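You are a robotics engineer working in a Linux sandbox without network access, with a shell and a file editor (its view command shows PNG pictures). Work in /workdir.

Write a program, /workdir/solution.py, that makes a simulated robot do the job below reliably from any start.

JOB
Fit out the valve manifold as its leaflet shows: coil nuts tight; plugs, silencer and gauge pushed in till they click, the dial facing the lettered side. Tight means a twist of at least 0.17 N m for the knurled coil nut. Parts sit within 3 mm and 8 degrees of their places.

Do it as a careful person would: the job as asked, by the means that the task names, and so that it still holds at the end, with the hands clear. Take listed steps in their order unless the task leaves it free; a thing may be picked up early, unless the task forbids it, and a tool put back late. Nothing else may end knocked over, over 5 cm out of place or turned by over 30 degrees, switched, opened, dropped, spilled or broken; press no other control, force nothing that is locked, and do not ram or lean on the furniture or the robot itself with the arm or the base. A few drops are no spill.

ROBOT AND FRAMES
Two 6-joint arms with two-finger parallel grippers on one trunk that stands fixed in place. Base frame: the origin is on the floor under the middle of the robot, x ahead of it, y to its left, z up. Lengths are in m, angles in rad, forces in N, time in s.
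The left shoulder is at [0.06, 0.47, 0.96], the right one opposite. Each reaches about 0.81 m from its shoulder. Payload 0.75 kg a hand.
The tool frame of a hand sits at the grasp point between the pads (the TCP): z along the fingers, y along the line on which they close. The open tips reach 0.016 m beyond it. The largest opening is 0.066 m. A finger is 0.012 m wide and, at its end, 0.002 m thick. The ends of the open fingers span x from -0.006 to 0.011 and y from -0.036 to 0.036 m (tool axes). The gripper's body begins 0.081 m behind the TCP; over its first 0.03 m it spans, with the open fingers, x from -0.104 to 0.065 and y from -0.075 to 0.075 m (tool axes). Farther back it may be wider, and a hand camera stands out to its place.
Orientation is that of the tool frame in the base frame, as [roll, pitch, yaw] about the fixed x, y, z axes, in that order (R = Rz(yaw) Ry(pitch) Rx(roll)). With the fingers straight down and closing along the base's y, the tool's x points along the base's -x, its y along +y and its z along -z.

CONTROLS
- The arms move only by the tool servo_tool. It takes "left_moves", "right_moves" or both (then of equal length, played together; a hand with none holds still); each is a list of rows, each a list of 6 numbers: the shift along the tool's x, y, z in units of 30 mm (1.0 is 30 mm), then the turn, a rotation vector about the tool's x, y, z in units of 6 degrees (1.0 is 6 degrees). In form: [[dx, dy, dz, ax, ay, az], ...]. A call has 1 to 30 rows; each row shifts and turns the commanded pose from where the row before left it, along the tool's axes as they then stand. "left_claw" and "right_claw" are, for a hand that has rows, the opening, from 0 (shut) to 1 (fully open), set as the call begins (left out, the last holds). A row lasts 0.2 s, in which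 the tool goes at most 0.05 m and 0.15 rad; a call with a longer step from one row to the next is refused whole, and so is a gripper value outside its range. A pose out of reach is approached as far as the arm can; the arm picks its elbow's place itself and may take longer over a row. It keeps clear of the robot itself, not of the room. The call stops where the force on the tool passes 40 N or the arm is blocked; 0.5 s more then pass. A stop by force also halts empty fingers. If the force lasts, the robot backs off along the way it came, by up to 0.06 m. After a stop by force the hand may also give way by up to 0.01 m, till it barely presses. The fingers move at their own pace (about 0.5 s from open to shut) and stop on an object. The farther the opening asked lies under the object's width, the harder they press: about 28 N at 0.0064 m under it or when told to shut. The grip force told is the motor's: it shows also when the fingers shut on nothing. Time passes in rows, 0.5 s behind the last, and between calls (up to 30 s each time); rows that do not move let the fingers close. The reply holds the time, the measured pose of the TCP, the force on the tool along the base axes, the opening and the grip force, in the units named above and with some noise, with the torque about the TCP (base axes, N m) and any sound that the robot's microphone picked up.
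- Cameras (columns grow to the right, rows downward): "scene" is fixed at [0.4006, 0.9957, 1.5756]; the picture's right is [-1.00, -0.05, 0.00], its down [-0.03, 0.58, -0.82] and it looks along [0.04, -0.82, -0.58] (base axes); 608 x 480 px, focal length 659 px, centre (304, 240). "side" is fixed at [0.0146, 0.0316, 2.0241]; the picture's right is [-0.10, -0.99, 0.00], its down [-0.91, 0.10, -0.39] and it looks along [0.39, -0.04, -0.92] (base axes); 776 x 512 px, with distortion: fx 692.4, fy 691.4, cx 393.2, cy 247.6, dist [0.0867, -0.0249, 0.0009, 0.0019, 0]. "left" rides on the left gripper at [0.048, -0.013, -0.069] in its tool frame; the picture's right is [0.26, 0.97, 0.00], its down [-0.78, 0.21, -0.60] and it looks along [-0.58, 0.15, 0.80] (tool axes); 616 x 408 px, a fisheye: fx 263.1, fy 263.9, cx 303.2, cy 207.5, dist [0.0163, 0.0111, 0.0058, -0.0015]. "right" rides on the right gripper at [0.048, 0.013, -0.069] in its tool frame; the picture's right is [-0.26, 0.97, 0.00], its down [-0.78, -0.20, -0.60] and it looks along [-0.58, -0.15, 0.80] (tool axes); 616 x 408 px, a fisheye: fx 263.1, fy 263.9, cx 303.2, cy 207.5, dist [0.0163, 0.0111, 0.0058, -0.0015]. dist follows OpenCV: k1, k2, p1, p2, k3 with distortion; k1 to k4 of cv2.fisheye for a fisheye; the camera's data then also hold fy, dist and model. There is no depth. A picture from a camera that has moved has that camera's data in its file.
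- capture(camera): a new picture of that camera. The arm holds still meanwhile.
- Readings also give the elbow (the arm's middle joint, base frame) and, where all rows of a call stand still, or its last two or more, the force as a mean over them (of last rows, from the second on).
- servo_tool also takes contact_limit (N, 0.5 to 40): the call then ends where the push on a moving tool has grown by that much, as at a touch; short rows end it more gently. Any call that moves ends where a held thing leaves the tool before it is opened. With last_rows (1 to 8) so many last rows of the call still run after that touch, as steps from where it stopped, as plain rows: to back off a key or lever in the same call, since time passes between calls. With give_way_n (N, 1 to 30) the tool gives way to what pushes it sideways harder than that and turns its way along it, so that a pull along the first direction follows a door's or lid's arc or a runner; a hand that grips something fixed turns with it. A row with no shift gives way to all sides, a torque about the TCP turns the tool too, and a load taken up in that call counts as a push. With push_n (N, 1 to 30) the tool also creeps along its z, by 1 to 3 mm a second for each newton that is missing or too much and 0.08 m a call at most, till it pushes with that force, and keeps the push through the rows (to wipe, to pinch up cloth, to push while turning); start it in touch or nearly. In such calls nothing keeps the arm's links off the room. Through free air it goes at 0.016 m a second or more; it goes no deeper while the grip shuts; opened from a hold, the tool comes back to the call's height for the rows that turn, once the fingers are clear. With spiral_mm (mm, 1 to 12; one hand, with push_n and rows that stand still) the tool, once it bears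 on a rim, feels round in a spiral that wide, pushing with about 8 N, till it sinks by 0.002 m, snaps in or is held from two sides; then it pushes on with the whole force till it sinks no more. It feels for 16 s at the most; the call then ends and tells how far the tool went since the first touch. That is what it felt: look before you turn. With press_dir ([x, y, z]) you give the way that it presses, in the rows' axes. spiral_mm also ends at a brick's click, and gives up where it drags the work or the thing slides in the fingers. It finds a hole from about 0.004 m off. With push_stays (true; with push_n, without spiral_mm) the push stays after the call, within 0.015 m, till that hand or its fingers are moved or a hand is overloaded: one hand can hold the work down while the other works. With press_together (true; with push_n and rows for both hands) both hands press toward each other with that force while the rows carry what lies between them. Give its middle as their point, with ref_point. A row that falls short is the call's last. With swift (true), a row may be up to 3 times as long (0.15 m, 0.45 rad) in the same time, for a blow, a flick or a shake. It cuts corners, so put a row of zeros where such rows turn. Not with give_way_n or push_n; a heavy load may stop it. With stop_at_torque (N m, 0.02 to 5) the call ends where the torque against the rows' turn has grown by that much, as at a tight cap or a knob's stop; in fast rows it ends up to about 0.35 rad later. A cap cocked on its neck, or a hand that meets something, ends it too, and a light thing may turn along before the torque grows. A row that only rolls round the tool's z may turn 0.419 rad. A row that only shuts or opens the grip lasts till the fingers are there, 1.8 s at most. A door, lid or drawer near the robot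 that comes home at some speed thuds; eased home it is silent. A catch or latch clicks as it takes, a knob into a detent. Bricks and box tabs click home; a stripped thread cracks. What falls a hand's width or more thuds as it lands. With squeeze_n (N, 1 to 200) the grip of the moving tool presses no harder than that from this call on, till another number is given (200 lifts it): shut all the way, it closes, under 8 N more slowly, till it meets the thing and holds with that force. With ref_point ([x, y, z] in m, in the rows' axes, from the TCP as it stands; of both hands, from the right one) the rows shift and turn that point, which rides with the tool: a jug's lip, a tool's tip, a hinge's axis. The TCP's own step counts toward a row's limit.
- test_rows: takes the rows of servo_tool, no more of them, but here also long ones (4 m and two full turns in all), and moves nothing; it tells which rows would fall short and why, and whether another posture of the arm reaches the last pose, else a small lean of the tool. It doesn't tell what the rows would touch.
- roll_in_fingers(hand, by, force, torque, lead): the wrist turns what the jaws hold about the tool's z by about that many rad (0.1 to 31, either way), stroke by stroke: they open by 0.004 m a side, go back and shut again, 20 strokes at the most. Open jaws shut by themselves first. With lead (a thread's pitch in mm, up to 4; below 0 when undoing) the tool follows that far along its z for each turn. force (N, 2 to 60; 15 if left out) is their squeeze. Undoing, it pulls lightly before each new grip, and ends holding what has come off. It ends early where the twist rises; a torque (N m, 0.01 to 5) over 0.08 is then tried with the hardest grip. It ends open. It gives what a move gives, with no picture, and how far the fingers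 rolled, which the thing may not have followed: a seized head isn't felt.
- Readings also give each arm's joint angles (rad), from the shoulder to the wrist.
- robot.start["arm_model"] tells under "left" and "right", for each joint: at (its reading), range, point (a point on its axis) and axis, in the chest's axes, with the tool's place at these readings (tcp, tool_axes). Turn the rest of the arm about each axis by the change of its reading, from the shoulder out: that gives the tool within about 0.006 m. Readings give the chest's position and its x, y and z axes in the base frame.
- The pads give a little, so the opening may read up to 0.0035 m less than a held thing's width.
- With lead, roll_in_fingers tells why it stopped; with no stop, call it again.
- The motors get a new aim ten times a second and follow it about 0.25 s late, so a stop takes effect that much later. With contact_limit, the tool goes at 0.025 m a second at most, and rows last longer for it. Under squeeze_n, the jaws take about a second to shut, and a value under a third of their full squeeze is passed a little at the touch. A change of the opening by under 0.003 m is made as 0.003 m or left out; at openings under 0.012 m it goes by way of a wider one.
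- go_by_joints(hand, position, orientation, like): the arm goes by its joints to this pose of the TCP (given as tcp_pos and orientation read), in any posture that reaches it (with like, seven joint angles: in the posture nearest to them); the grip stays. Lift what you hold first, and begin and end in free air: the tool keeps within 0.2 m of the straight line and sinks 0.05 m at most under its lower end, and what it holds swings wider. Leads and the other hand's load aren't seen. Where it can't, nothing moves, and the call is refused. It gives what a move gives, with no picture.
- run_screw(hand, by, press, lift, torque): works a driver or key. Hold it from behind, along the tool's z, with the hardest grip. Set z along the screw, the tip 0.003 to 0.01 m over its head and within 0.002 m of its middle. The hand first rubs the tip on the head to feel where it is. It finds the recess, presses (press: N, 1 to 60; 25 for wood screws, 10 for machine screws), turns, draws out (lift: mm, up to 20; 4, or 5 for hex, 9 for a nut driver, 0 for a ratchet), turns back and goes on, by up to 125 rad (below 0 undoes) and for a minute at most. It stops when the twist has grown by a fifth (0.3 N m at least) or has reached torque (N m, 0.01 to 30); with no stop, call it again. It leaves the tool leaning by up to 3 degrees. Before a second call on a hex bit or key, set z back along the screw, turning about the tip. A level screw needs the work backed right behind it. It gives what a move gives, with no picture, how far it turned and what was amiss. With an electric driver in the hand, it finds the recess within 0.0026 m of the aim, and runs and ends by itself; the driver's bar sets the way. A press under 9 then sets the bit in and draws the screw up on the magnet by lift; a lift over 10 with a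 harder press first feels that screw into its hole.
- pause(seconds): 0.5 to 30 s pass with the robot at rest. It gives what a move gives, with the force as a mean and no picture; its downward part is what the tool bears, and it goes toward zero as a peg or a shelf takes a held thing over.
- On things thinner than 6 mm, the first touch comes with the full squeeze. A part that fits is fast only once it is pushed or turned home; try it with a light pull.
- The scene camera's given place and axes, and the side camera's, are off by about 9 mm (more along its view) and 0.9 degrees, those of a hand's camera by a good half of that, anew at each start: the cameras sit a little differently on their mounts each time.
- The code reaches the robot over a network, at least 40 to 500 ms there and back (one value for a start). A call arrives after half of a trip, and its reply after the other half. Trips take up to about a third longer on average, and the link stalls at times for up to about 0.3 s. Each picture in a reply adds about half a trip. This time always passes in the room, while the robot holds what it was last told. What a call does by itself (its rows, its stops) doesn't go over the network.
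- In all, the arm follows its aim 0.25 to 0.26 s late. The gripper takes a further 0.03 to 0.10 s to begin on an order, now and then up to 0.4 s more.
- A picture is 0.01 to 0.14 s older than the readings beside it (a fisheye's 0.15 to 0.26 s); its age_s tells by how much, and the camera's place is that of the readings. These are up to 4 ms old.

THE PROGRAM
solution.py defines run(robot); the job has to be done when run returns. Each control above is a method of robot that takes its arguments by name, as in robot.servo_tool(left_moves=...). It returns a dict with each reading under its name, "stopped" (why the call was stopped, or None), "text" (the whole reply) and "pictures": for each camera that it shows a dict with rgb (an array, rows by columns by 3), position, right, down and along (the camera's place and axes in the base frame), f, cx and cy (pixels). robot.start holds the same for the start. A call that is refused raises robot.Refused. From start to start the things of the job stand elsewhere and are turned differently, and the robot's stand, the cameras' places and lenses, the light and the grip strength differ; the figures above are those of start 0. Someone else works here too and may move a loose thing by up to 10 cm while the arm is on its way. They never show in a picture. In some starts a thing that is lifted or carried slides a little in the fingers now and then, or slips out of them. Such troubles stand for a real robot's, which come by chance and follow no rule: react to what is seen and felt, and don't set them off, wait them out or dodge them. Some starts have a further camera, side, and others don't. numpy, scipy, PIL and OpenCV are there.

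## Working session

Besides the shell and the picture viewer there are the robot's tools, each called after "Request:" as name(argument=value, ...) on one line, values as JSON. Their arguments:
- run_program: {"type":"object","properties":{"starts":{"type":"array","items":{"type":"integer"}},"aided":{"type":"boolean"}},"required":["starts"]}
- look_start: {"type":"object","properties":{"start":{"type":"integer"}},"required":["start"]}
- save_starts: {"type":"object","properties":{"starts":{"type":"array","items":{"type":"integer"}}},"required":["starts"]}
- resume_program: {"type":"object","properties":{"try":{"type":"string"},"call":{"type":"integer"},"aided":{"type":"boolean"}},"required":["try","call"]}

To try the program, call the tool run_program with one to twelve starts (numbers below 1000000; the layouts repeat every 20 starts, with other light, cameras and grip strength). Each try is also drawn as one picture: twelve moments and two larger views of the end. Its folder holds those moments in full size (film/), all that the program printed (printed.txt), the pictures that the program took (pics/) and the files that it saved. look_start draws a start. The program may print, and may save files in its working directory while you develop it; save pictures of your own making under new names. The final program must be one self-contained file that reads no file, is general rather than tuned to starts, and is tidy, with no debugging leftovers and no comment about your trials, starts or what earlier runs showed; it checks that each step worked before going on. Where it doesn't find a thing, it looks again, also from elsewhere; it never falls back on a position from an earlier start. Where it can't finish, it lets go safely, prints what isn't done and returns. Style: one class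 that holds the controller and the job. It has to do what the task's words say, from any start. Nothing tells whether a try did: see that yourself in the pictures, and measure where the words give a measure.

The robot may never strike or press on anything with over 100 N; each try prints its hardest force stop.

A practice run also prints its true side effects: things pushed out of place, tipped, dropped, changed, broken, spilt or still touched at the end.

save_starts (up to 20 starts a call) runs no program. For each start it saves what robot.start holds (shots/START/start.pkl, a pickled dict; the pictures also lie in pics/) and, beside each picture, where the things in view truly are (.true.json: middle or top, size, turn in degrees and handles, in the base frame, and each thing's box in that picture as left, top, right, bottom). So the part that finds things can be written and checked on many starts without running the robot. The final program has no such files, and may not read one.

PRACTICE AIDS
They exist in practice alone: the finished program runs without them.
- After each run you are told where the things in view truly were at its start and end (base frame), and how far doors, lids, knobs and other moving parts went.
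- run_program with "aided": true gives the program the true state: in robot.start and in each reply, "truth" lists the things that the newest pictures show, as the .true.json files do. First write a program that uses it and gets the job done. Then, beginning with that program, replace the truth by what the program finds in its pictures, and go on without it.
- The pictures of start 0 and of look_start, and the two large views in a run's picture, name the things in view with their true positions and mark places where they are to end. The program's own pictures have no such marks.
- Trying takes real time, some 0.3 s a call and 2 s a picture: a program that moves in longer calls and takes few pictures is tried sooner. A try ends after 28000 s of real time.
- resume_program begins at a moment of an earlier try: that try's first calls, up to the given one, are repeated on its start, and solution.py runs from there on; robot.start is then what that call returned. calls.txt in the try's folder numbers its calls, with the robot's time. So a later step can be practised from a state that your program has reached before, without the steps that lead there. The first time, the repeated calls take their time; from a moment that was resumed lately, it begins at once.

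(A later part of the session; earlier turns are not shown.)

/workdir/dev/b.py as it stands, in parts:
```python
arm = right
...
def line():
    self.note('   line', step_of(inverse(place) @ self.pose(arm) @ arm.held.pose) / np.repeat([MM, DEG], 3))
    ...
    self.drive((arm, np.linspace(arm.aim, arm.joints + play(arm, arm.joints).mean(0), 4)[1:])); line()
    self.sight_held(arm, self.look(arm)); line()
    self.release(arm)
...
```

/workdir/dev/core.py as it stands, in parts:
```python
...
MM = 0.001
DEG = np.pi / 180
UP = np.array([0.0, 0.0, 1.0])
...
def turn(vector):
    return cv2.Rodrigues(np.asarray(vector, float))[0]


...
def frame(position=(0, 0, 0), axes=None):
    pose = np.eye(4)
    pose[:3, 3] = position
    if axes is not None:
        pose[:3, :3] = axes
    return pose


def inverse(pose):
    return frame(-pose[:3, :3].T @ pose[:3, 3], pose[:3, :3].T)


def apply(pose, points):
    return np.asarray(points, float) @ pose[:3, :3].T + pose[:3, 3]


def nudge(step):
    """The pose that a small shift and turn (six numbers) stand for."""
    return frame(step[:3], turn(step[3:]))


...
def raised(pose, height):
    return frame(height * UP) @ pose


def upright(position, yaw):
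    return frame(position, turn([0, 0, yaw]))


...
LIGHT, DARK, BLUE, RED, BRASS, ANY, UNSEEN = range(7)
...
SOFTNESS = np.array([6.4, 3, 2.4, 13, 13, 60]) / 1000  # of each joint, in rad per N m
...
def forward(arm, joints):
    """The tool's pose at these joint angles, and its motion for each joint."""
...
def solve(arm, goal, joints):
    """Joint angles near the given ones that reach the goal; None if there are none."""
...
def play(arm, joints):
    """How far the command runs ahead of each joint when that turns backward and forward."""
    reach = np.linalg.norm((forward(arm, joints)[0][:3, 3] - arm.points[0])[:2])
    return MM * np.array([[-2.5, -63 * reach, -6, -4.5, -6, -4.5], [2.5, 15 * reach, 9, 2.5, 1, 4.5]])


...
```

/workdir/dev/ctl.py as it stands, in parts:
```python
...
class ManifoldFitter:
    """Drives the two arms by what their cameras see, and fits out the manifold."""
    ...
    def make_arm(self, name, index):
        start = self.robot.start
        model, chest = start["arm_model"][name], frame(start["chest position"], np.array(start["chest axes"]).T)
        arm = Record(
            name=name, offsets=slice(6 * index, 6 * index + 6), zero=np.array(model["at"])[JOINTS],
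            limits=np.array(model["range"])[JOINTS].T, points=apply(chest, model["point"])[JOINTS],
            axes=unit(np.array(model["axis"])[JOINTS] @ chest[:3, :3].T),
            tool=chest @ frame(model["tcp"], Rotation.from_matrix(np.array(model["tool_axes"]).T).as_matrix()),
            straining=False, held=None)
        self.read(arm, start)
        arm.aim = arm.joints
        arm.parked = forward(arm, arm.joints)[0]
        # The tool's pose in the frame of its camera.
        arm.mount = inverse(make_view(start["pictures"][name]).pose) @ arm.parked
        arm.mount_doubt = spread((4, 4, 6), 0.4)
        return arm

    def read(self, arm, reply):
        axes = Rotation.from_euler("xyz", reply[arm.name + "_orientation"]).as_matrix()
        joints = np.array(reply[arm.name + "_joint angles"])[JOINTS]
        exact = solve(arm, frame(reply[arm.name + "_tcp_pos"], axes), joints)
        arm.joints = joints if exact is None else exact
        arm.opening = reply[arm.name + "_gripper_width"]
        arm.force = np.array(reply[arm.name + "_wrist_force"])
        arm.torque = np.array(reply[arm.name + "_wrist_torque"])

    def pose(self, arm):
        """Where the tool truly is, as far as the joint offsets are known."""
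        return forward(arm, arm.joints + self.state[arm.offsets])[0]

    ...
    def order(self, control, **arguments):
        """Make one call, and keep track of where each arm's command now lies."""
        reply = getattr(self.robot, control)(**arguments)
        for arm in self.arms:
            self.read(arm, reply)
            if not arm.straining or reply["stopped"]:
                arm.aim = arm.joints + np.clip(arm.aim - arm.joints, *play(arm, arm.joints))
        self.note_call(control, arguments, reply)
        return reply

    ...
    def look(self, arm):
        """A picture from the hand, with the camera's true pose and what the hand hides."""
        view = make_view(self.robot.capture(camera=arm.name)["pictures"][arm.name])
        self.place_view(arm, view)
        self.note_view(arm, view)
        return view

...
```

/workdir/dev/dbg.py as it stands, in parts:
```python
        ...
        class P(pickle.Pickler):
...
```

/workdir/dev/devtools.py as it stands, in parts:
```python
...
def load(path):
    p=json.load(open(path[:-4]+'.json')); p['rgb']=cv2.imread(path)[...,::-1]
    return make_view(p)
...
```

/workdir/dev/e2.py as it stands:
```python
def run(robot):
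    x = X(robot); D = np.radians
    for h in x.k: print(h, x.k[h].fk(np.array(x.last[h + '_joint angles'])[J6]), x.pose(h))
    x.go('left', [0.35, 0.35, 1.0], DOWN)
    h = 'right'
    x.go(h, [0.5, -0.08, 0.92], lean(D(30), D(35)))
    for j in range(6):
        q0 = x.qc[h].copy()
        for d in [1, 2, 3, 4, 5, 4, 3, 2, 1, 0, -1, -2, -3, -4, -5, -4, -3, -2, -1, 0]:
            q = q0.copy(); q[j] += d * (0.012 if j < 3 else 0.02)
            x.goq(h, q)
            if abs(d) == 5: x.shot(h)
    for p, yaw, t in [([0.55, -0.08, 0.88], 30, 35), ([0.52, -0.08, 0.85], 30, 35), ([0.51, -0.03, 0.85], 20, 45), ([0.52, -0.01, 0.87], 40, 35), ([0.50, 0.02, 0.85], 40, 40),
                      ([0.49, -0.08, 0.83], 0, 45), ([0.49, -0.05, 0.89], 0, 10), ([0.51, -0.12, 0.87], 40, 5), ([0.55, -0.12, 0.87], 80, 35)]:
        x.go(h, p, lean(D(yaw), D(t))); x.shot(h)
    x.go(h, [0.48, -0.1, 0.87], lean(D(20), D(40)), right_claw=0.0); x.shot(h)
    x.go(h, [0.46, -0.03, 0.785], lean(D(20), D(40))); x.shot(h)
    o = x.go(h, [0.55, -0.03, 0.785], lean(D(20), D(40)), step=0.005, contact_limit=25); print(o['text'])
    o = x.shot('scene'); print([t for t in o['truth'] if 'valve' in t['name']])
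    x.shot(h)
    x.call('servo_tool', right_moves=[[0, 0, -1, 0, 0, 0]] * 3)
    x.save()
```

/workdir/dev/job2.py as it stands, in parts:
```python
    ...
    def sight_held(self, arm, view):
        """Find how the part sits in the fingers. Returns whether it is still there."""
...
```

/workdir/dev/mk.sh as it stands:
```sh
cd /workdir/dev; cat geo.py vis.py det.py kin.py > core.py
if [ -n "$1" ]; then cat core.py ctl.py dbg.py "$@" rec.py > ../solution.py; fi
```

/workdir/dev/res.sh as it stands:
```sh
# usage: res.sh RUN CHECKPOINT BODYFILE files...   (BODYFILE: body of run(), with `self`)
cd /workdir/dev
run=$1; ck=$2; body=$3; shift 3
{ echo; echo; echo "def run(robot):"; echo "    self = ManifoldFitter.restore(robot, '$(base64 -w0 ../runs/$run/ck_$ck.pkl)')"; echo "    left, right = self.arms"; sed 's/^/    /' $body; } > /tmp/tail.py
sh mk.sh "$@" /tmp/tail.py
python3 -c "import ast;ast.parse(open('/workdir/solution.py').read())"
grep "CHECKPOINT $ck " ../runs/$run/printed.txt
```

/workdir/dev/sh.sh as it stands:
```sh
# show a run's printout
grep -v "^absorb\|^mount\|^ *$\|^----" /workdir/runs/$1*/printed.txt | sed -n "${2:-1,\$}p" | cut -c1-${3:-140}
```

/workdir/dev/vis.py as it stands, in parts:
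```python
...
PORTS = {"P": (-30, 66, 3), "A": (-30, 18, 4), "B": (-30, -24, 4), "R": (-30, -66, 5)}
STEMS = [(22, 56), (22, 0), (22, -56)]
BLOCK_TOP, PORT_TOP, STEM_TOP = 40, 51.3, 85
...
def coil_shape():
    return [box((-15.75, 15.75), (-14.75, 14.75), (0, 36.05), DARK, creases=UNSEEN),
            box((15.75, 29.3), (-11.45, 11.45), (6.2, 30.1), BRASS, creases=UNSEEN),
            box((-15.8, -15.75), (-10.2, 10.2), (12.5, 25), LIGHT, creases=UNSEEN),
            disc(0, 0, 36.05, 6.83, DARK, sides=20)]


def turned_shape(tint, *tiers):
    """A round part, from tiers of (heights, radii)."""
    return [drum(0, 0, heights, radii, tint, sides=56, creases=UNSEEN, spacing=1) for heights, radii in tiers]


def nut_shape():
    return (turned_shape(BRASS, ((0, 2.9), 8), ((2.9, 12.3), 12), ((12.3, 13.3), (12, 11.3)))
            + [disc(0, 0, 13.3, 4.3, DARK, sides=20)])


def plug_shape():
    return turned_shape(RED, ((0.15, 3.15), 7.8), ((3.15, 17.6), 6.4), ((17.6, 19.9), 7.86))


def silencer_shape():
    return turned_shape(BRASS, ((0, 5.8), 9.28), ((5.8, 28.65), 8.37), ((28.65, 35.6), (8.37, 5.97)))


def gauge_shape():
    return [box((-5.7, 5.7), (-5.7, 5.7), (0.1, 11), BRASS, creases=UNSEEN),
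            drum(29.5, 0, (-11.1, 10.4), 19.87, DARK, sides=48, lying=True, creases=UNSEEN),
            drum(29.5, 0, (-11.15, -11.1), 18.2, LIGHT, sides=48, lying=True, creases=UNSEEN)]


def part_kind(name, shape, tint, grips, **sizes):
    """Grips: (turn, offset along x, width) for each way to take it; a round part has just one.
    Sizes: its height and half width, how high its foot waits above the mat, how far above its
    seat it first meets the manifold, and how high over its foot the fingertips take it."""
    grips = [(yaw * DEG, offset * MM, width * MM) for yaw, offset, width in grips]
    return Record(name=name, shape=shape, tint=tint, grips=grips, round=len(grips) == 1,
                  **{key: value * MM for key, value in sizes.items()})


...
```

```bash
cd /workdir/dev; python3 - <<'E'
import pickle,glob
log=pickle.load(open(glob.glob('../runs/024*/log.pkl')[0],'rb'))
for i in (15,33,51,69):
    r=log[i][2]; print(i, r['stopped'], '|', r.get('heard'), '|', r.get('the right tool went since the first touch'), r['right_wrist_force'], r.get('right_mean force'), r['right_wrist_torque'])
print([(i,r['heard']) for i,(_,_,r) in enumerate(log) if 'heard' in r])
E
```

```text
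15 stopped in row 3 (right hand): it sank and bears again, or is held from two sides; the commanded pose is now the measured one | None | [0.0, 0.0002, -0.009] [1.3, 1.9, 3.6] [-1.96, -1.78, 9.64] [0.14, -0.08, 0.01]
33 stopped in row 3 (right hand): it sank and bears again, or is held from two sides; the commanded pose is now the measured one | None | [0.001, -0.001, -0.0097] [0.2, 0.5, 3.8] [-0.36, -4.13, 11.0] [0.09, -0.13, -0.03]
51 stopped in row 3 (right hand): it sank and bears again, or is held from two sides; the commanded pose is now the measured one | snap | [0.0004, 0.0, -0.0011] [3.2, 2.8, 2.1] [4.05, 3.35, 8.66] [-0.27, 0.07, -0.01]
69 stopped in row 3 (right hand): it sank and bears again, or is held from two sides; the commanded pose is now the measured one | snap | [-0.0001, 0.0013, -0.0025] [-6.9, -14.6, -3.1] [0.37, 2.51, 8.51] [0.75, -0.27, 0.3]
[(51, 'snap'), (69, 'snap')]
```

```bash
cd /workdir/dev; python3 - <<'E'
s=open('ctl.py').read()
s=s.replace("""            if not arm.straining or reply["stopped"]:
""","""            if reply["stopped"] and arm.name + "_moves" in arguments:
                arm.aim = arm.joints
            elif not arm.straining:
""")
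open('ctl.py','w').write(s)
s=open('b.py').read()
a=s.index("    off = {"); b=s.index("    self.sight_held(arm, self.look(arm)); line()")
s=s[:a]+"""    for n in ((18, 24, 30) if port == 'A' else (24, 30) if port == 'B' else (22,)):
        r = self.order('servo_tool', right_moves=[[0.0] * 6] * 3, push_n=n, spiral_mm=3, press_dir=(-UP @ self.pose(arm)[:3, :3]).tolist()); line()
        print('HEARD', r.get('heard'), r['stopped'], r.get('right_mean force'))
        if r.get('heard'): break
"""+s[b:]
open('b.py','w').write(s)
E
sh res.sh 012_start6 R b.py job1.py job2.py
```

```text
CHECKPOINT R call 77
```

Request:
resume_program(try="012_start6", call=77)

```text
start 6: the program ran to its end; ended at 356 s after 67 calls; force stops 0; side effects: none; picture: runs/025_start6/film.png
truly, at the start (base frame, m): solenoid coil middle [0.572, 0.267, 0.766], turned -20.0 degrees; solenoid coil middle [0.577, 0.193, 0.766], turned -98.0 degrees; solenoid coil middle [0.571, 0.121, 0.766], turned -170.0 degrees; knurled coil nut middle [0.49, 0.26, 0.755], turned -90.0 degrees; knurled coil nut middle [0.49, 0.194, 0.755], turned -90.0 degrees; knurled coil nut middle [0.49, 0.128, 0.755], turned -90.0 degrees; pressure gauge middle [0.59, -0.21, 0.787], turned -90.0 degrees; blanking plug middle [0.52, -0.21, 0.772], turned -90.0 degrees; blanking plug middle [0.52, -0.29, 0.772], turned -90.0 degrees; bronze silencer middle [0.59, -0.29, 0.78], turned -90.0 degrees; valve manifold middle [0.55, -0.03, 0.79], turned -90.0 degrees; valve kit board middle [0.52, -0.03, 0.754], turned -90.0 degrees
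truly, at the end (base frame, m): solenoid coil middle [0.572, 0.267, 0.766], turned -20.0 degrees; solenoid coil middle [0.577, 0.193, 0.766], turned -98.0 degrees; solenoid coil middle [0.571, 0.121, 0.766], turned -170.0 degrees; knurled coil nut middle [0.49, 0.26, 0.755], turned -90.0 degrees; knurled coil nut middle [0.49, 0.194, 0.755], turned -90.0 degrees; knurled coil nut middle [0.49, 0.128, 0.755], turned -90.0 degrees; pressure gauge middle [0.365, 0.04, 0.82], turned -91.0 degrees; blanking plug middle [0.364, -0.05, 0.805], turned -75.0 degrees; blanking plug middle [0.364, -0.008, 0.805], turned -59.0 degrees; bronze silencer middle [0.364, -0.092, 0.813], turned -58.0 degrees; valve manifold middle [0.394, -0.026, 0.79], turned -90.0 degrees; valve kit board middle [0.52, -0.03, 0.754], turned -90.0 degrees; sliding jaw middle [0.61, 0.478, 0.751], turned 92.0 degrees; fixed jaw middle [0.61, 0.542, 0.751], turned 92.0 degrees; clamping knob middle [0.697, 0.458, 0.758], turned -90.0 degrees; aluminium billet middle [0.701, 0.54, 0.757], turned 2.0 degrees
.8 836.8] F [ -6 -14  -2] w 55.6 g 0 Tz 0.07 
 #66[355] r servo 4  p [367.2  44.4 885.2] F [ 0  0 -6] w 55.6 g 0 Tz 0.05 
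fit049 manifold sup 0.75 802 [402.55 -21.8  743.48] [ 0.01 -0.15  0.57]
absorb 0.4 [ 15.08  13.75  -6.23 -16.76 -64.6   74.25] [402.   -22.04 743.76  10.31]
fit050 check sup 0.85 118 [371.77  43.96 796.21] [-0.28 -0.09  0.21]
SEATED gauge [ 0.04  0.04  1.49 -0.29  0.05 -0.36]
------------------------------------------------------------------------------------------------------------------------------------------------------------------------------------------------------------------------------------------------------------------------------------------------------------------------------------------------------------------------------------------------------------------------------------------------------------------------------------------------------------------------------------------------------------------------------------------------------------------------------------------------------------------------------------------------------------------------------------------------------------------------------------------------------------------------------------------------------------------------------------------------------------------------------------------------------------------------------------------------------------------------------------------------------------------------------------------------------------------------------------------------------------------------------------------------------------------------------------------------------------------------------------------------------------------------------------------------------------------------------------------------------------------------------------------------------------------------------------------------------------------------------------------------------------------------------------------------------------------------------------------------------------------------------------------------------------------------------------------------------------------------------------------------------------------------------------------------------------------------------------------------------------------------------------------------------------------------------------------------------------------------------------------------------------------------------------------------------------------------------------------------------------------------------------
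```

```bash
cd /workdir/dev; sh sh.sh 025 1,190 150 | grep -v "^settle\|^left_\|^right_\|^chest\|^spot\|^fit\|^plan" | grep -B1 -A7 "spiral\|TROUBLE\|Error"
```

```text
   line [-0.07 -0.32 11.83 -0.04  0.01  0.02]
 #14[220] r servo 3 push_n=18.00 spiral_mm=3.00 p [370.3  -5.1 817.6] F [-3 -3  3] w 12.4 g 33 Tz 0.01 stopped in row 3 (right hand): it sank and bear
   line [ 2.44  0.51  1.71  0.39 -2.77  0.41]
HEARD None stopped in row 3 (right hand): it sank and bears again, or is held from two sides; the commanded pose is now the measured one [4.31, 5.29, 
 #15[228] r servo 3 push_n=24.00 spiral_mm=3.00 p [369.3  -6.4 816.3] F [-1 -1  1] w 12.4 g 34 Tz 0.02 stopped in row 3 (right hand): it sank and bear
   line [ 1.96  0.46  0.71  0.93 -5.95  0.41]
HEARD snap stopped in row 3 (right hand): it sank and bears again, or is held from two sides; the commanded pose is now the measured one [0.15, -0.46,
   held change [-2.45  0.19  1.84 -0.03  3.49 -0.01]
   line [-0.67  0.6   2.29  0.88 -2.46  0.43]
 #17[231] r servo 2 claw=0.45 p [369.1  -6.1 816.7] F [-1 -1  1] w 30.2 g 0 Tz -0.03 
 #18[233] r servo 4  p [369.9  -5.8 864.2] F [ 0  0 -6] w 30.2 g 0 Tz -0.02 
SEATED plug [-0.    0.15  0.75 -0.14  0.04 -0.  ]
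--
   line [ 0.25 -0.23 14.47 -0.25  0.    0.06]
 #31[272] r servo 3 push_n=24.00 spiral_mm=3.00 p [371.5 -46.  817.7] F [-2 -1  2] w 12.7 g 33 Tz 0.02 stopped in row 3 (right hand): it sank and bear
   line [ 2.57  0.58  0.58  0.19 -3.12  0.62]
HEARD snap stopped in row 3 (right hand): it sank and bears again, or is held from two sides; the commanded pose is now the measured one [3.37, 3.68, 
   held change [-3.32  0.1   2.17 -0.11  5.93 -0.01]
   line [-0.87  0.63  2.56  0.05  2.81  0.62]
 #33[274] r servo 2 claw=0.45 p [371.4 -46.1 817.7] F [0 0 0] w 29.7 g 0 Tz -0.01 
 #34[276] r servo 4  p [372.1 -46.  864.4] F [ 0  0 -6] w 29.7 g 0 Tz 0.01 
SEATED plug [-0.18  0.17  1.14 -0.37  0.29 -0.  ]
--
   line [ 0.96  0.91 12.98  0.33  0.    0.35]
 #47[310] r servo 3 push_n=22.00 spiral_mm=3.00 p [371.5 -88.6 819.1] F [-2 -2  2] w 15.4 g 33 Tz -0.03 stopped in row 3 (right hand): it sank and bea
   line [ 0.22  0.79  0.76  0.54 -0.38  0.32]
HEARD snap stopped in row 3 (right hand): it sank and bears again, or is held from two sides; the commanded pose is now the measured one [-0.57, -0.36
   held change [-0.51  0.06  0.55 -0.05  1.14 -0.01]
   line [-0.3   0.84  1.31  0.49  0.75  0.31]
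 #49[313] r servo 2 claw=0.50 p [371.5 -88.6 819.3] F [-1  1  0] w 32.4 g 0 Tz -0.01 
 #50[315] r servo 4  p [372.2 -89.4 865.5] F [ 0  0 -6] w 32.4 g 0 Tz 0.00 
SEATED silencer [-0.05  0.14  0.62 -0.45 -0.27 -0.  ]
--
   line [-0.48 -0.34 10.41 -0.11 -0.03  0.28]
 #63[350] r servo 3 push_n=22.00 spiral_mm=3.00 p [367.3  44.  836.4] F [-1 -3  0] w 38.6 g 33 Tz 0.26 stopped in row 3 (right hand): it sank and bear
   line [ 0.6   0.79  0.22  0.66 -0.96 -0.01]
HEARD snap stopped in row 3 (right hand): it sank and bears again, or is held from two sides; the commanded pose is now the measured one [-0.55, 1.26,
   held change [-0.58 -0.05  0.72 -0.04  0.69 -0.21]
   line [ 0.    0.73  0.93  0.62 -0.27 -0.22]
 #65[353] r servo 2 claw=0.84 p [367.3  43.8 836.8] F [ -6 -14  -2] w 55.6 g 0 Tz 0.07 
 #66[355] r servo 4  p [367.2  44.4 885.2] F [ 0  0 -6] w 55.6 g 0 Tz 0.05 
SEATED gauge [ 0.04  0.04  1.49 -0.29  0.05 -0.36]
```

```bash
cd /workdir/dev; cat > a9.py <<'E'
from devtools import *
import glob,sys
exec(open('ctl.py').read())
class R: pass
rows=[]
for d in sorted(glob.glob('../runs/0*')):
    try: log=pickle.load(open(d+'/log.pkl','rb'))
    except Exception: continue
    if 'arm_model' not in log[0][2]:
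        st=pickle.load(open('../shots/%d/start.pkl'%(int(d.split('start')[1])%20),'rb'))
    else: st=log[0][2]
    r=R(); r.start=st; F=ManifoldFitter(r)
    for arm in F.arms:
        F.read(arm,log[0][2]); cmd=arm.joints.copy(); prev=arm.joints.copy()
        for n,kw,rep in log[1:]:
            if arm.name+'_tcp_pos' not in rep: continue
            F.read(arm,rep)
            mv=kw.get(arm.name+'_moves')
            if mv is not None and not any(k in kw for k in('push_n','contact_limit','stop_at_torque')) and not rep['stopped']:
                # walk back from the measured pose to get the direction of the last moving rows
                T=forward(arm,arm.joints)[0]; q=arm.joints.copy(); qs=[q]
                for row in mv[::-1]:
                    if not np.any(row): continue
                    T=T@inverse(nudge(np.array(row)*np.repeat([30*MM,6*DEG],3))); q=solve(arm,T,q)
                    if q is None or len(qs)>3: break
                    qs.append(q)
                if len(qs)>3:
                    dq=-np.diff(qs,axis=0); P,J=forward(arm,arm.joints)
                    tau=-np.r_[arm.force,arm.torque]@J
                    ok=(np.abs(dq.sum(0))>[0.012,0.06,0.03,0.015,0.02,0.02])&(np.abs(np.sign(dq).sum(0))==len(dq))&((arm.joints-prev)*dq.sum(0)>0)
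                    rows.append((int(d.split('start')[1]),arm.name,tau,np.sign(dq.sum(0))*ok,np.linalg.norm((P[:3,3]-arm.points[0])[:2]),arm.joints.copy(),P[2,3],np.linalg.norm((P[:3,3]-arm.points[2])[:2])))
            prev=arm.joints.copy()
    del log
pickle.dump(rows,open('tau.pkl','wb'))
for s,a in sorted({r[:2] for r in rows}):
    rr=[r for r in rows if r[:2]==(s,a)]
    out=[]
    for j in range(6):
        for sg in(-1,1):
            v=np.array([r[2][j]*SOFTNESS[j]*1000 for r in rr if r[3][j]==sg])
            out.append('%5.1f~%3.1f'%(np.median(v),1.5*np.median(abs(v-np.median(v)))) if len(v)>1 else '    -    ')
        out.append('|')
    print(s,a[0],len(rr),*out)
E
sh mk.sh; python3 a9.py
```

```text
Traceback (most recent call last):
  File "/workdir/dev/a9.py", line 15, in <module>
    for n,kw,rep in log[1:]:
        ^^^^^^^^
ValueError: too many values to unpack (expected 3)
```

```bash
cd /workdir/dev; sed -i 's/for n,kw,rep in log\[1:\]:/for n,kw,rep,*_ in log[1:]:/' a9.py; sed -i "s/    except Exception: continue/    except Exception: continue\n    if not isinstance(log[0][2],dict): continue/" a9.py; python3 a9.py
```

```text
Traceback (most recent call last):
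  File "/workdir/dev/a9.py", line 13, in <module>
    r=R(); r.start=st; F=ManifoldFitter(r)
                         ~~~~~~~~~~~~~~^^^
  File "<string>", line 12, in __init__
  File "<string>", line 34, in make_arm
KeyError: 'left'
```

```bash
cd /workdir/dev; sed -i "s/if 'arm_model' not in log\[0\]\[2\]:/if 1:/" a9.py; python3 a9.py
```

```text
1 l 16  -3.6~4.1   0.1~3.4 |  -0.8~0.6  -4.8~2.3 | -10.3~0.9   6.9~2.4 |   1.7~0.6   1.1~2.3 |  13.9~14.0 -33.8~19.7 |  -0.1~2.5  -0.7~3.2 |
1 r 13  -1.7~4.1   1.2~2.4 |  -0.8~0.6  -3.8~1.7 | -10.8~1.1   7.2~1.9 |   2.3~1.1  -0.9~2.4 |  21.9~11.9 -30.2~12.2 |   0.7~2.1  -1.4~1.0 |
2 l 34  -1.0~1.8   1.9~2.9 |   1.1~1.5  -6.9~1.3 | -11.2~1.1  10.1~1.5 |  -0.5~1.0   0.3~2.4 |  37.2~12.8 -42.1~11.7 |  -0.8~1.2   0.0~1.9 |
2 r 167  -1.5~4.6   3.2~8.8 |  -0.4~1.4  -2.1~3.6 |  -9.9~1.6   8.2~2.1 |   0.8~4.6  -0.8~2.1 |   2.1~41.7 -31.9~28.5 |  -0.6~2.0  -1.5~2.0 |
4 l 4     -         -     |  -4.0~5.3     -     |  -6.8~6.0   5.1~3.1 |     -         -     |  13.0~15.7 -16.4~33.9 |     -         -     |
4 r 17  -1.5~0.3   0.4~4.7 |   0.6~0.3   0.5~6.8 |  -3.6~4.4   9.3~1.7 |   1.5~0.3  -0.4~1.0 |  23.0~31.4 -13.2~24.4 |  -0.6~1.1   1.1~1.7 |
6 l 129  -7.2~8.2  10.5~14.6 |  -0.1~0.9   5.7~3.4 | -10.5~6.9  12.3~3.9 |  -0.2~1.5  -1.8~3.4 |   8.2~17.3  -0.0~5.0 |   3.0~7.2  -0.3~1.8 |
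6 r 211  -1.3~11.4  11.5~20.3 |  -0.3~3.5   4.5~4.3 |  -7.8~5.3   9.7~5.3 |   1.3~5.8  -1.0~1.5 |   0.8~38.1   2.9~3.7 |   0.7~3.2  -0.9~2.5 |
9 l 28  -2.8~4.3   1.4~3.8 |   0.8~0.9  -6.4~1.9 | -11.8~0.6  10.7~1.0 |   0.5~2.0   0.3~2.2 |  39.3~14.1 -44.1~6.0 |  -0.4~2.0   0.6~1.0 |
9 r 28  -0.4~6.5  -0.2~4.2 |   0.6~0.5  -4.8~2.0 | -12.4~1.6  10.5~1.7 |   0.8~1.3  -1.0~1.6 |  28.6~23.4 -43.8~20.0 |  -1.6~2.6   0.9~2.9 |
16 l 16  -1.5~1.1  -0.0~4.0 |  -0.4~1.6  -3.9~3.6 | -10.1~2.6   7.2~2.7 |   2.3~0.6   0.9~1.6 |  15.7~17.0 -30.5~18.4 |   0.0~2.5  -0.2~2.7 |
16 r 13  -0.7~4.4   0.6~5.1 |  -0.3~0.7  -3.7~1.2 | -10.4~0.9   6.7~1.3 |   2.2~1.7   0.7~2.2 |  18.1~6.8 -30.0~8.3 |   1.9~2.0  -0.7~0.7 |
```

```bash
cd /workdir/dev; cat > a10.py <<'E'
from devtools import *
import glob,sys
exec(open('ctl.py').read())
class R: pass
for run in sys.argv[1:]:
    d=glob.glob('../runs/%s*'%run)[0]
    log=pickle.load(open(d+'/log.pkl','rb'))
    st=pickle.load(open('../shots/%d/start.pkl'%(int(d.split('start')[1])%20),'rb'))
    r=R(); r.start=st; F=ManifoldFitter(r)
    for arm in F.arms:
        F.read(arm,log[0][2]); cmd=arm.joints.copy(); prev=arm.joints.copy(); T=forward(arm,cmd)[0]
        for i,(n,kw,rep,*_) in enumerate(log):
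            mv=kw.get(arm.name+'_moves')
            if mv is None: continue
            F.read(arm,rep); last=np.zeros(6)
            for row in mv:
                T=T@nudge(np.array(row)*np.repeat([30*MM,6*DEG],3)); q=solve(arm,T,cmd)
                if q is not None:
                    dq=q-cmd; last=np.where(dq*last>0,last+dq,np.where(abs(dq)>1e-4,dq,last)); cmd=q
            if rep['stopped']: cmd=arm.joints.copy(); T=forward(arm,cmd)[0]
            P=forward(arm,arm.joints)[0]; s=(cmd-arm.joints)*1000; lo,hi=play(arm,arm.joints)*1000
            print(i,arm.name[0],'%.2f'%np.linalg.norm((P[:3,3]-arm.points[0])[:2]),' '.join('%s%6.1f'%('+' if l>0.04 else '-' if l<-0.04 else ' ',v) for l,v in zip(last,s)),'| %.0f %.0f'%(lo[1],hi[1]), (rep['stopped'] or '')[:20], 'PUSH' if 'push_n' in kw else '')
E
python3 a10.py 018 | head -48
```

```text
1 l 0.47     6.1 +  34.5 - -19.1 -  -3.2 +   4.7 +  -0.1 | -30 7  
3 l 0.55     0.6 +  31.0 +  -3.6 - -10.9 -  -0.6 +   1.2 | -35 8  
5 l 0.55     1.3 +  29.6    -3.2    -7.9 -  -0.9     0.6 | -35 8  
7 l 0.55     4.9 - -11.3    -7.4    -5.9     0.5    -4.3 | -35 8  
8 l 0.55     4.9    -8.7   -26.3   -11.3     9.2     3.5 | -35 8  
9 l 0.55     4.3    -9.2   -21.6    -6.6     8.0     0.8 | -35 8  
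10 l 0.55     4.5 - -13.7   -28.7    -5.2 +  13.0    -1.7 | -35 8  
11 l 0.58 +   3.7 +  22.6    -9.7    13.3    -8.6    -7.4 | -36 9  
13 l 0.58     2.6    20.7     3.4    17.1    -9.5    -9.9 | -37 9  
15 l 0.58     1.3   -17.1     6.6    15.7   -11.0    -2.2 | -37 9  
16 l 0.58     0.8 +  23.5     4.6    10.9 -  -8.2    -6.2 | -37 9  
17 l 0.58    -0.1    32.4     4.6     8.3 - -10.3    -2.4 | -37 9  
18 l 0.58     0.1    25.0     3.5    10.1    -4.1    -7.7 | -37 9  
19 l 0.58    -0.7 - -22.8 - -11.6    18.1 +  -2.2   -12.6 | -37 9  
20 l 0.58     2.8 +  42.4 + -23.2 +  -2.5 -  11.2 -  -1.2 | -36 9  
22 l 0.58     8.0 +  33.2    -7.5    -6.4 -   1.8     7.2 | -36 9  
24 l 0.58     5.2 - -10.3   -15.3    -1.5     7.6    -1.9 | -36 9  
25 l 0.58     0.5   -13.3   -27.8    -1.2    10.8    -7.2 | -36 9  
26 l 0.58     1.6   -10.8   -18.9    -1.4     3.9    -6.3 | -36 9  
27 l 0.58     1.8 - -16.4 - -30.7    -0.6 +  12.3    -6.7 | -36 9  
28 l 0.54 +   2.2 +  27.6 +  -5.2     9.8 -   4.1 +  -4.2 | -34 8  
30 l 0.54    -1.6    29.4    -6.7    12.6    -0.0   -13.3 | -34 8  
32 l 0.54    -2.5    34.9   -13.7    16.1     7.5   -15.8 | -34 8  
33 l 0.54    -1.6    34.5    -5.0    12.8     7.4   -14.3 | -34 8  
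34 l 0.54    -1.1 +  38.1     0.3     7.7 -  -2.4    -5.0 | -34 8  
35 l 0.54    -1.0    32.9    -9.1     9.1     4.4    -6.8 | -34 8  
36 l 0.54    -1.9 - -17.4 - -16.0     7.8 +   0.0    -4.1 | -34 8  
37 l 0.61     2.4 +  39.6 + -17.6 +   3.3 -   4.5 -  -2.2 | -38 9  
39 l 0.61     7.2 +  35.1   -14.9    -2.6 -   4.8     3.2 | -38 9  
41 l 0.61     6.9 - -15.7    -4.9    -0.5    -2.3     6.7 | -38 9  
42 l 0.61     7.0   -15.4    -4.8     1.1    -3.3     6.5 | -38 9  
43 l 0.61     6.9   -11.6    -9.4    -0.0    -4.9     0.6 | -38 9  
44 l 0.61     0.0 -   0.0     0.0     0.0 +   0.0     0.0 | -38 9 stopped in row 5 (le 
45 l 0.47     4.5 - -16.9 +   2.2 -  -8.3 -  -0.5 +   9.0 | -30 7  
47 l 0.60    -2.3 +  20.9 +   0.8 +   0.3 -  -1.6 -   3.4 | -38 9  
49 l 0.60     2.8 +  17.7     6.5     1.8 -  -2.6    -0.1 | -38 9  
51 l 0.60     2.8 - -27.2    -8.1    -0.5     2.2     0.0 | -38 9  
52 l 0.60     2.7   -26.5    -5.8    -6.6     0.5     1.5 | -38 9  
53 l 0.60     2.6   -24.6    -6.9    -7.6     1.9     0.9 | -38 9  
54 l 0.60     2.9 - -31.6   -14.7    -7.2 +   6.3     7.5 | -38 9  
55 l 0.50 +   1.5 +   7.4 +   1.2 -   6.2 -  -0.4 +  -9.2 | -31 7  
57 l 0.50    -4.2    14.4     0.2    16.1    -0.8   -15.9 | -31 7  
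59 l 0.50    -5.3    15.5     2.0    15.3     2.2   -15.4 | -32 8  
60 l 0.50    -2.8    18.3     1.1     5.4 -   1.8    -1.4 | -32 8  
61 l 0.50    -0.6 +  21.9     3.3    10.7 -  -4.9 + -12.3 | -32 8  
62 l 0.50    -1.0    18.1     0.8    15.0     2.9   -19.1 | -32 8  
63 l 0.50    -1.4 - -21.8 - -18.2    18.4 +  12.6 - -21.2 | -31 7  
```

```bash
cd /workdir/dev; mkdir -p old; cp vis.py det.py ctl.py job1.py job2.py kin.py old/; python3 - <<'E'
s=open('vis.py').read()
a=s.index("def part_kind")
s=s[:a]+'''def part_kind(name, count, shape, tint, grips, rests, tube=0, **sizes):
    """Grips: (turn, offset along x, width) for each way to take it; a round part has just one.
    Rests: the turns about x and y with which it can lie. Tube: the radius of its push-in end.
    Sizes: its height and half width, how high its foot waits above the mat, how far above its
    seat it first meets the manifold, and how high over its foot the fingers take it."""
    whole = shape + (turned_shape(RED if tint == RED else BRASS, ((-11, 0), tube)) if tube else [])
    return Record(name=name, count=count, shape=shape, whole=whole, tint=tint, tube=tube, round=len(grips) == 1,
                  grips=[(yaw * DEG, offset * MM, width * MM) for yaw, offset, width in grips],
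                  rests=[frame(axes=turn([x * DEG, y * DEG, 0])) for x, y in rests],
                  **{key: value * MM for key, value in sizes.items()})


COIL = part_kind("coil", 3, coil_shape(), DARK, [(0, 0, 29.5), (180, 0, 29.5), (90, 6.8, 45), (-90, 6.8, 45)],
                 [(0, 0), (90, 0), (-90, 0), (0, -90), (0, 90), (180, 0)],
                 height=36, radius=16, waits=0, meets=45, waist=21)
NUT = part_kind("coil nut", 3, nut_shape(), BRASS, [(0, 0, 24)], [(0, 0), (0, 90), (0, 180)],
                height=13.3, radius=12, waits=0, meets=9, waist=8)
PLUG = part_kind("plug", 2, plug_shape(), RED, [(0, 0, 14)], [(0, 90)], tube=3.9,
                 height=20, radius=7, waits=19.7, meets=11, waist=10.5)
SILENCER = part_kind("silencer", 1, silencer_shape(), BRASS, [(0, 0, 16.7)], [(0, 92)], tube=4.9,
                     height=35.6, radius=8.5, waits=19.7, meets=11, waist=15)
GAUGE = part_kind("gauge", 1, gauge_shape(), DARK, [(0, 0, 39.7), (180, 0, 39.7), (90, 0, 21.5), (-90, 0, 21.5)],
                  [(0, 90), (0, -90), (65, 0), (-65, 0)], tube=2.9,
                  height=49.4, radius=17, waits=19.7, meets=11, waist=28)


def seat_for(kind, name, x, y, z):
    return Record(kind=kind, name=name, pose=frame(np.array([x, y, z]) * MM))


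def leaflet():
    """The seats on the manifold, in the order in which the leaflet fills them."""
    seats = [seat_for(kind, "%s %d" % (kind.name, 3 - i), *STEMS[i], z)
             for kind, z in ((COIL, BLOCK_TOP + 0.5), (NUT, 77.3)) for i in (2, 1, 0)]
    return seats + [seat_for(kind, "%s in port %s" % (kind.name, port), *PORTS[port][:2], PORT_TOP + 1)
                    for kind, port in ((PLUG, "A"), (PLUG, "B"), (SILENCER, "R"), (GAUGE, "P"))]


def lowest(shape, pose):
    return min(apply(pose, part.edges[:, :3])[:, 2].min() for part in shape)


def tilt(pose):
    """How far a pose's z axis is from straight up."""
    return np.arccos(np.clip(pose[2, 2], -1, 1))


def resting(kind, rest, spot, yaw):
    """The pose of a part that lies that way with its middle over a spot on a surface."""
    pose = upright(spot, yaw) @ rest @ frame(-kind.height / 2 * UP)
    return raised(pose, spot[2] - lowest(kind.whole, pose))
'''
open('vis.py','w').write(s)
E
cat ../start0/pics/000_scene.json; python3 - <<'E'
import pickle
print(open('/workdir/runs/012_start6/printed.txt').read()[:200])
E
ls /workdir/*.png /workdir/notes* /tmp/leaf* 2>/dev/null
```

```text
{"position": [0.4006, 0.9957, 1.5756], "right": [-0.9985, -0.0541, 0.0], "down": [-0.0312, 0.5759, -0.8169], "along": [0.0442, -0.8157, -0.5768], "f": 659.4, "cx": 304.0, "cy": 240.0, "age_s": 0.04} #1[4] l servo 11  p [ 358.6  420.4 1020.9] F [11 -3  2] w 65.9 g 0 Tz 0.04 
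 #2[8] l servo 17  p [452.9  57.  968.7] F [-14  16  -5] w 65.9 g 0 Tz 0.02 
mount 0.97 [-2.52 -1.43  3.97 14.27 -0.19 -6.7
```

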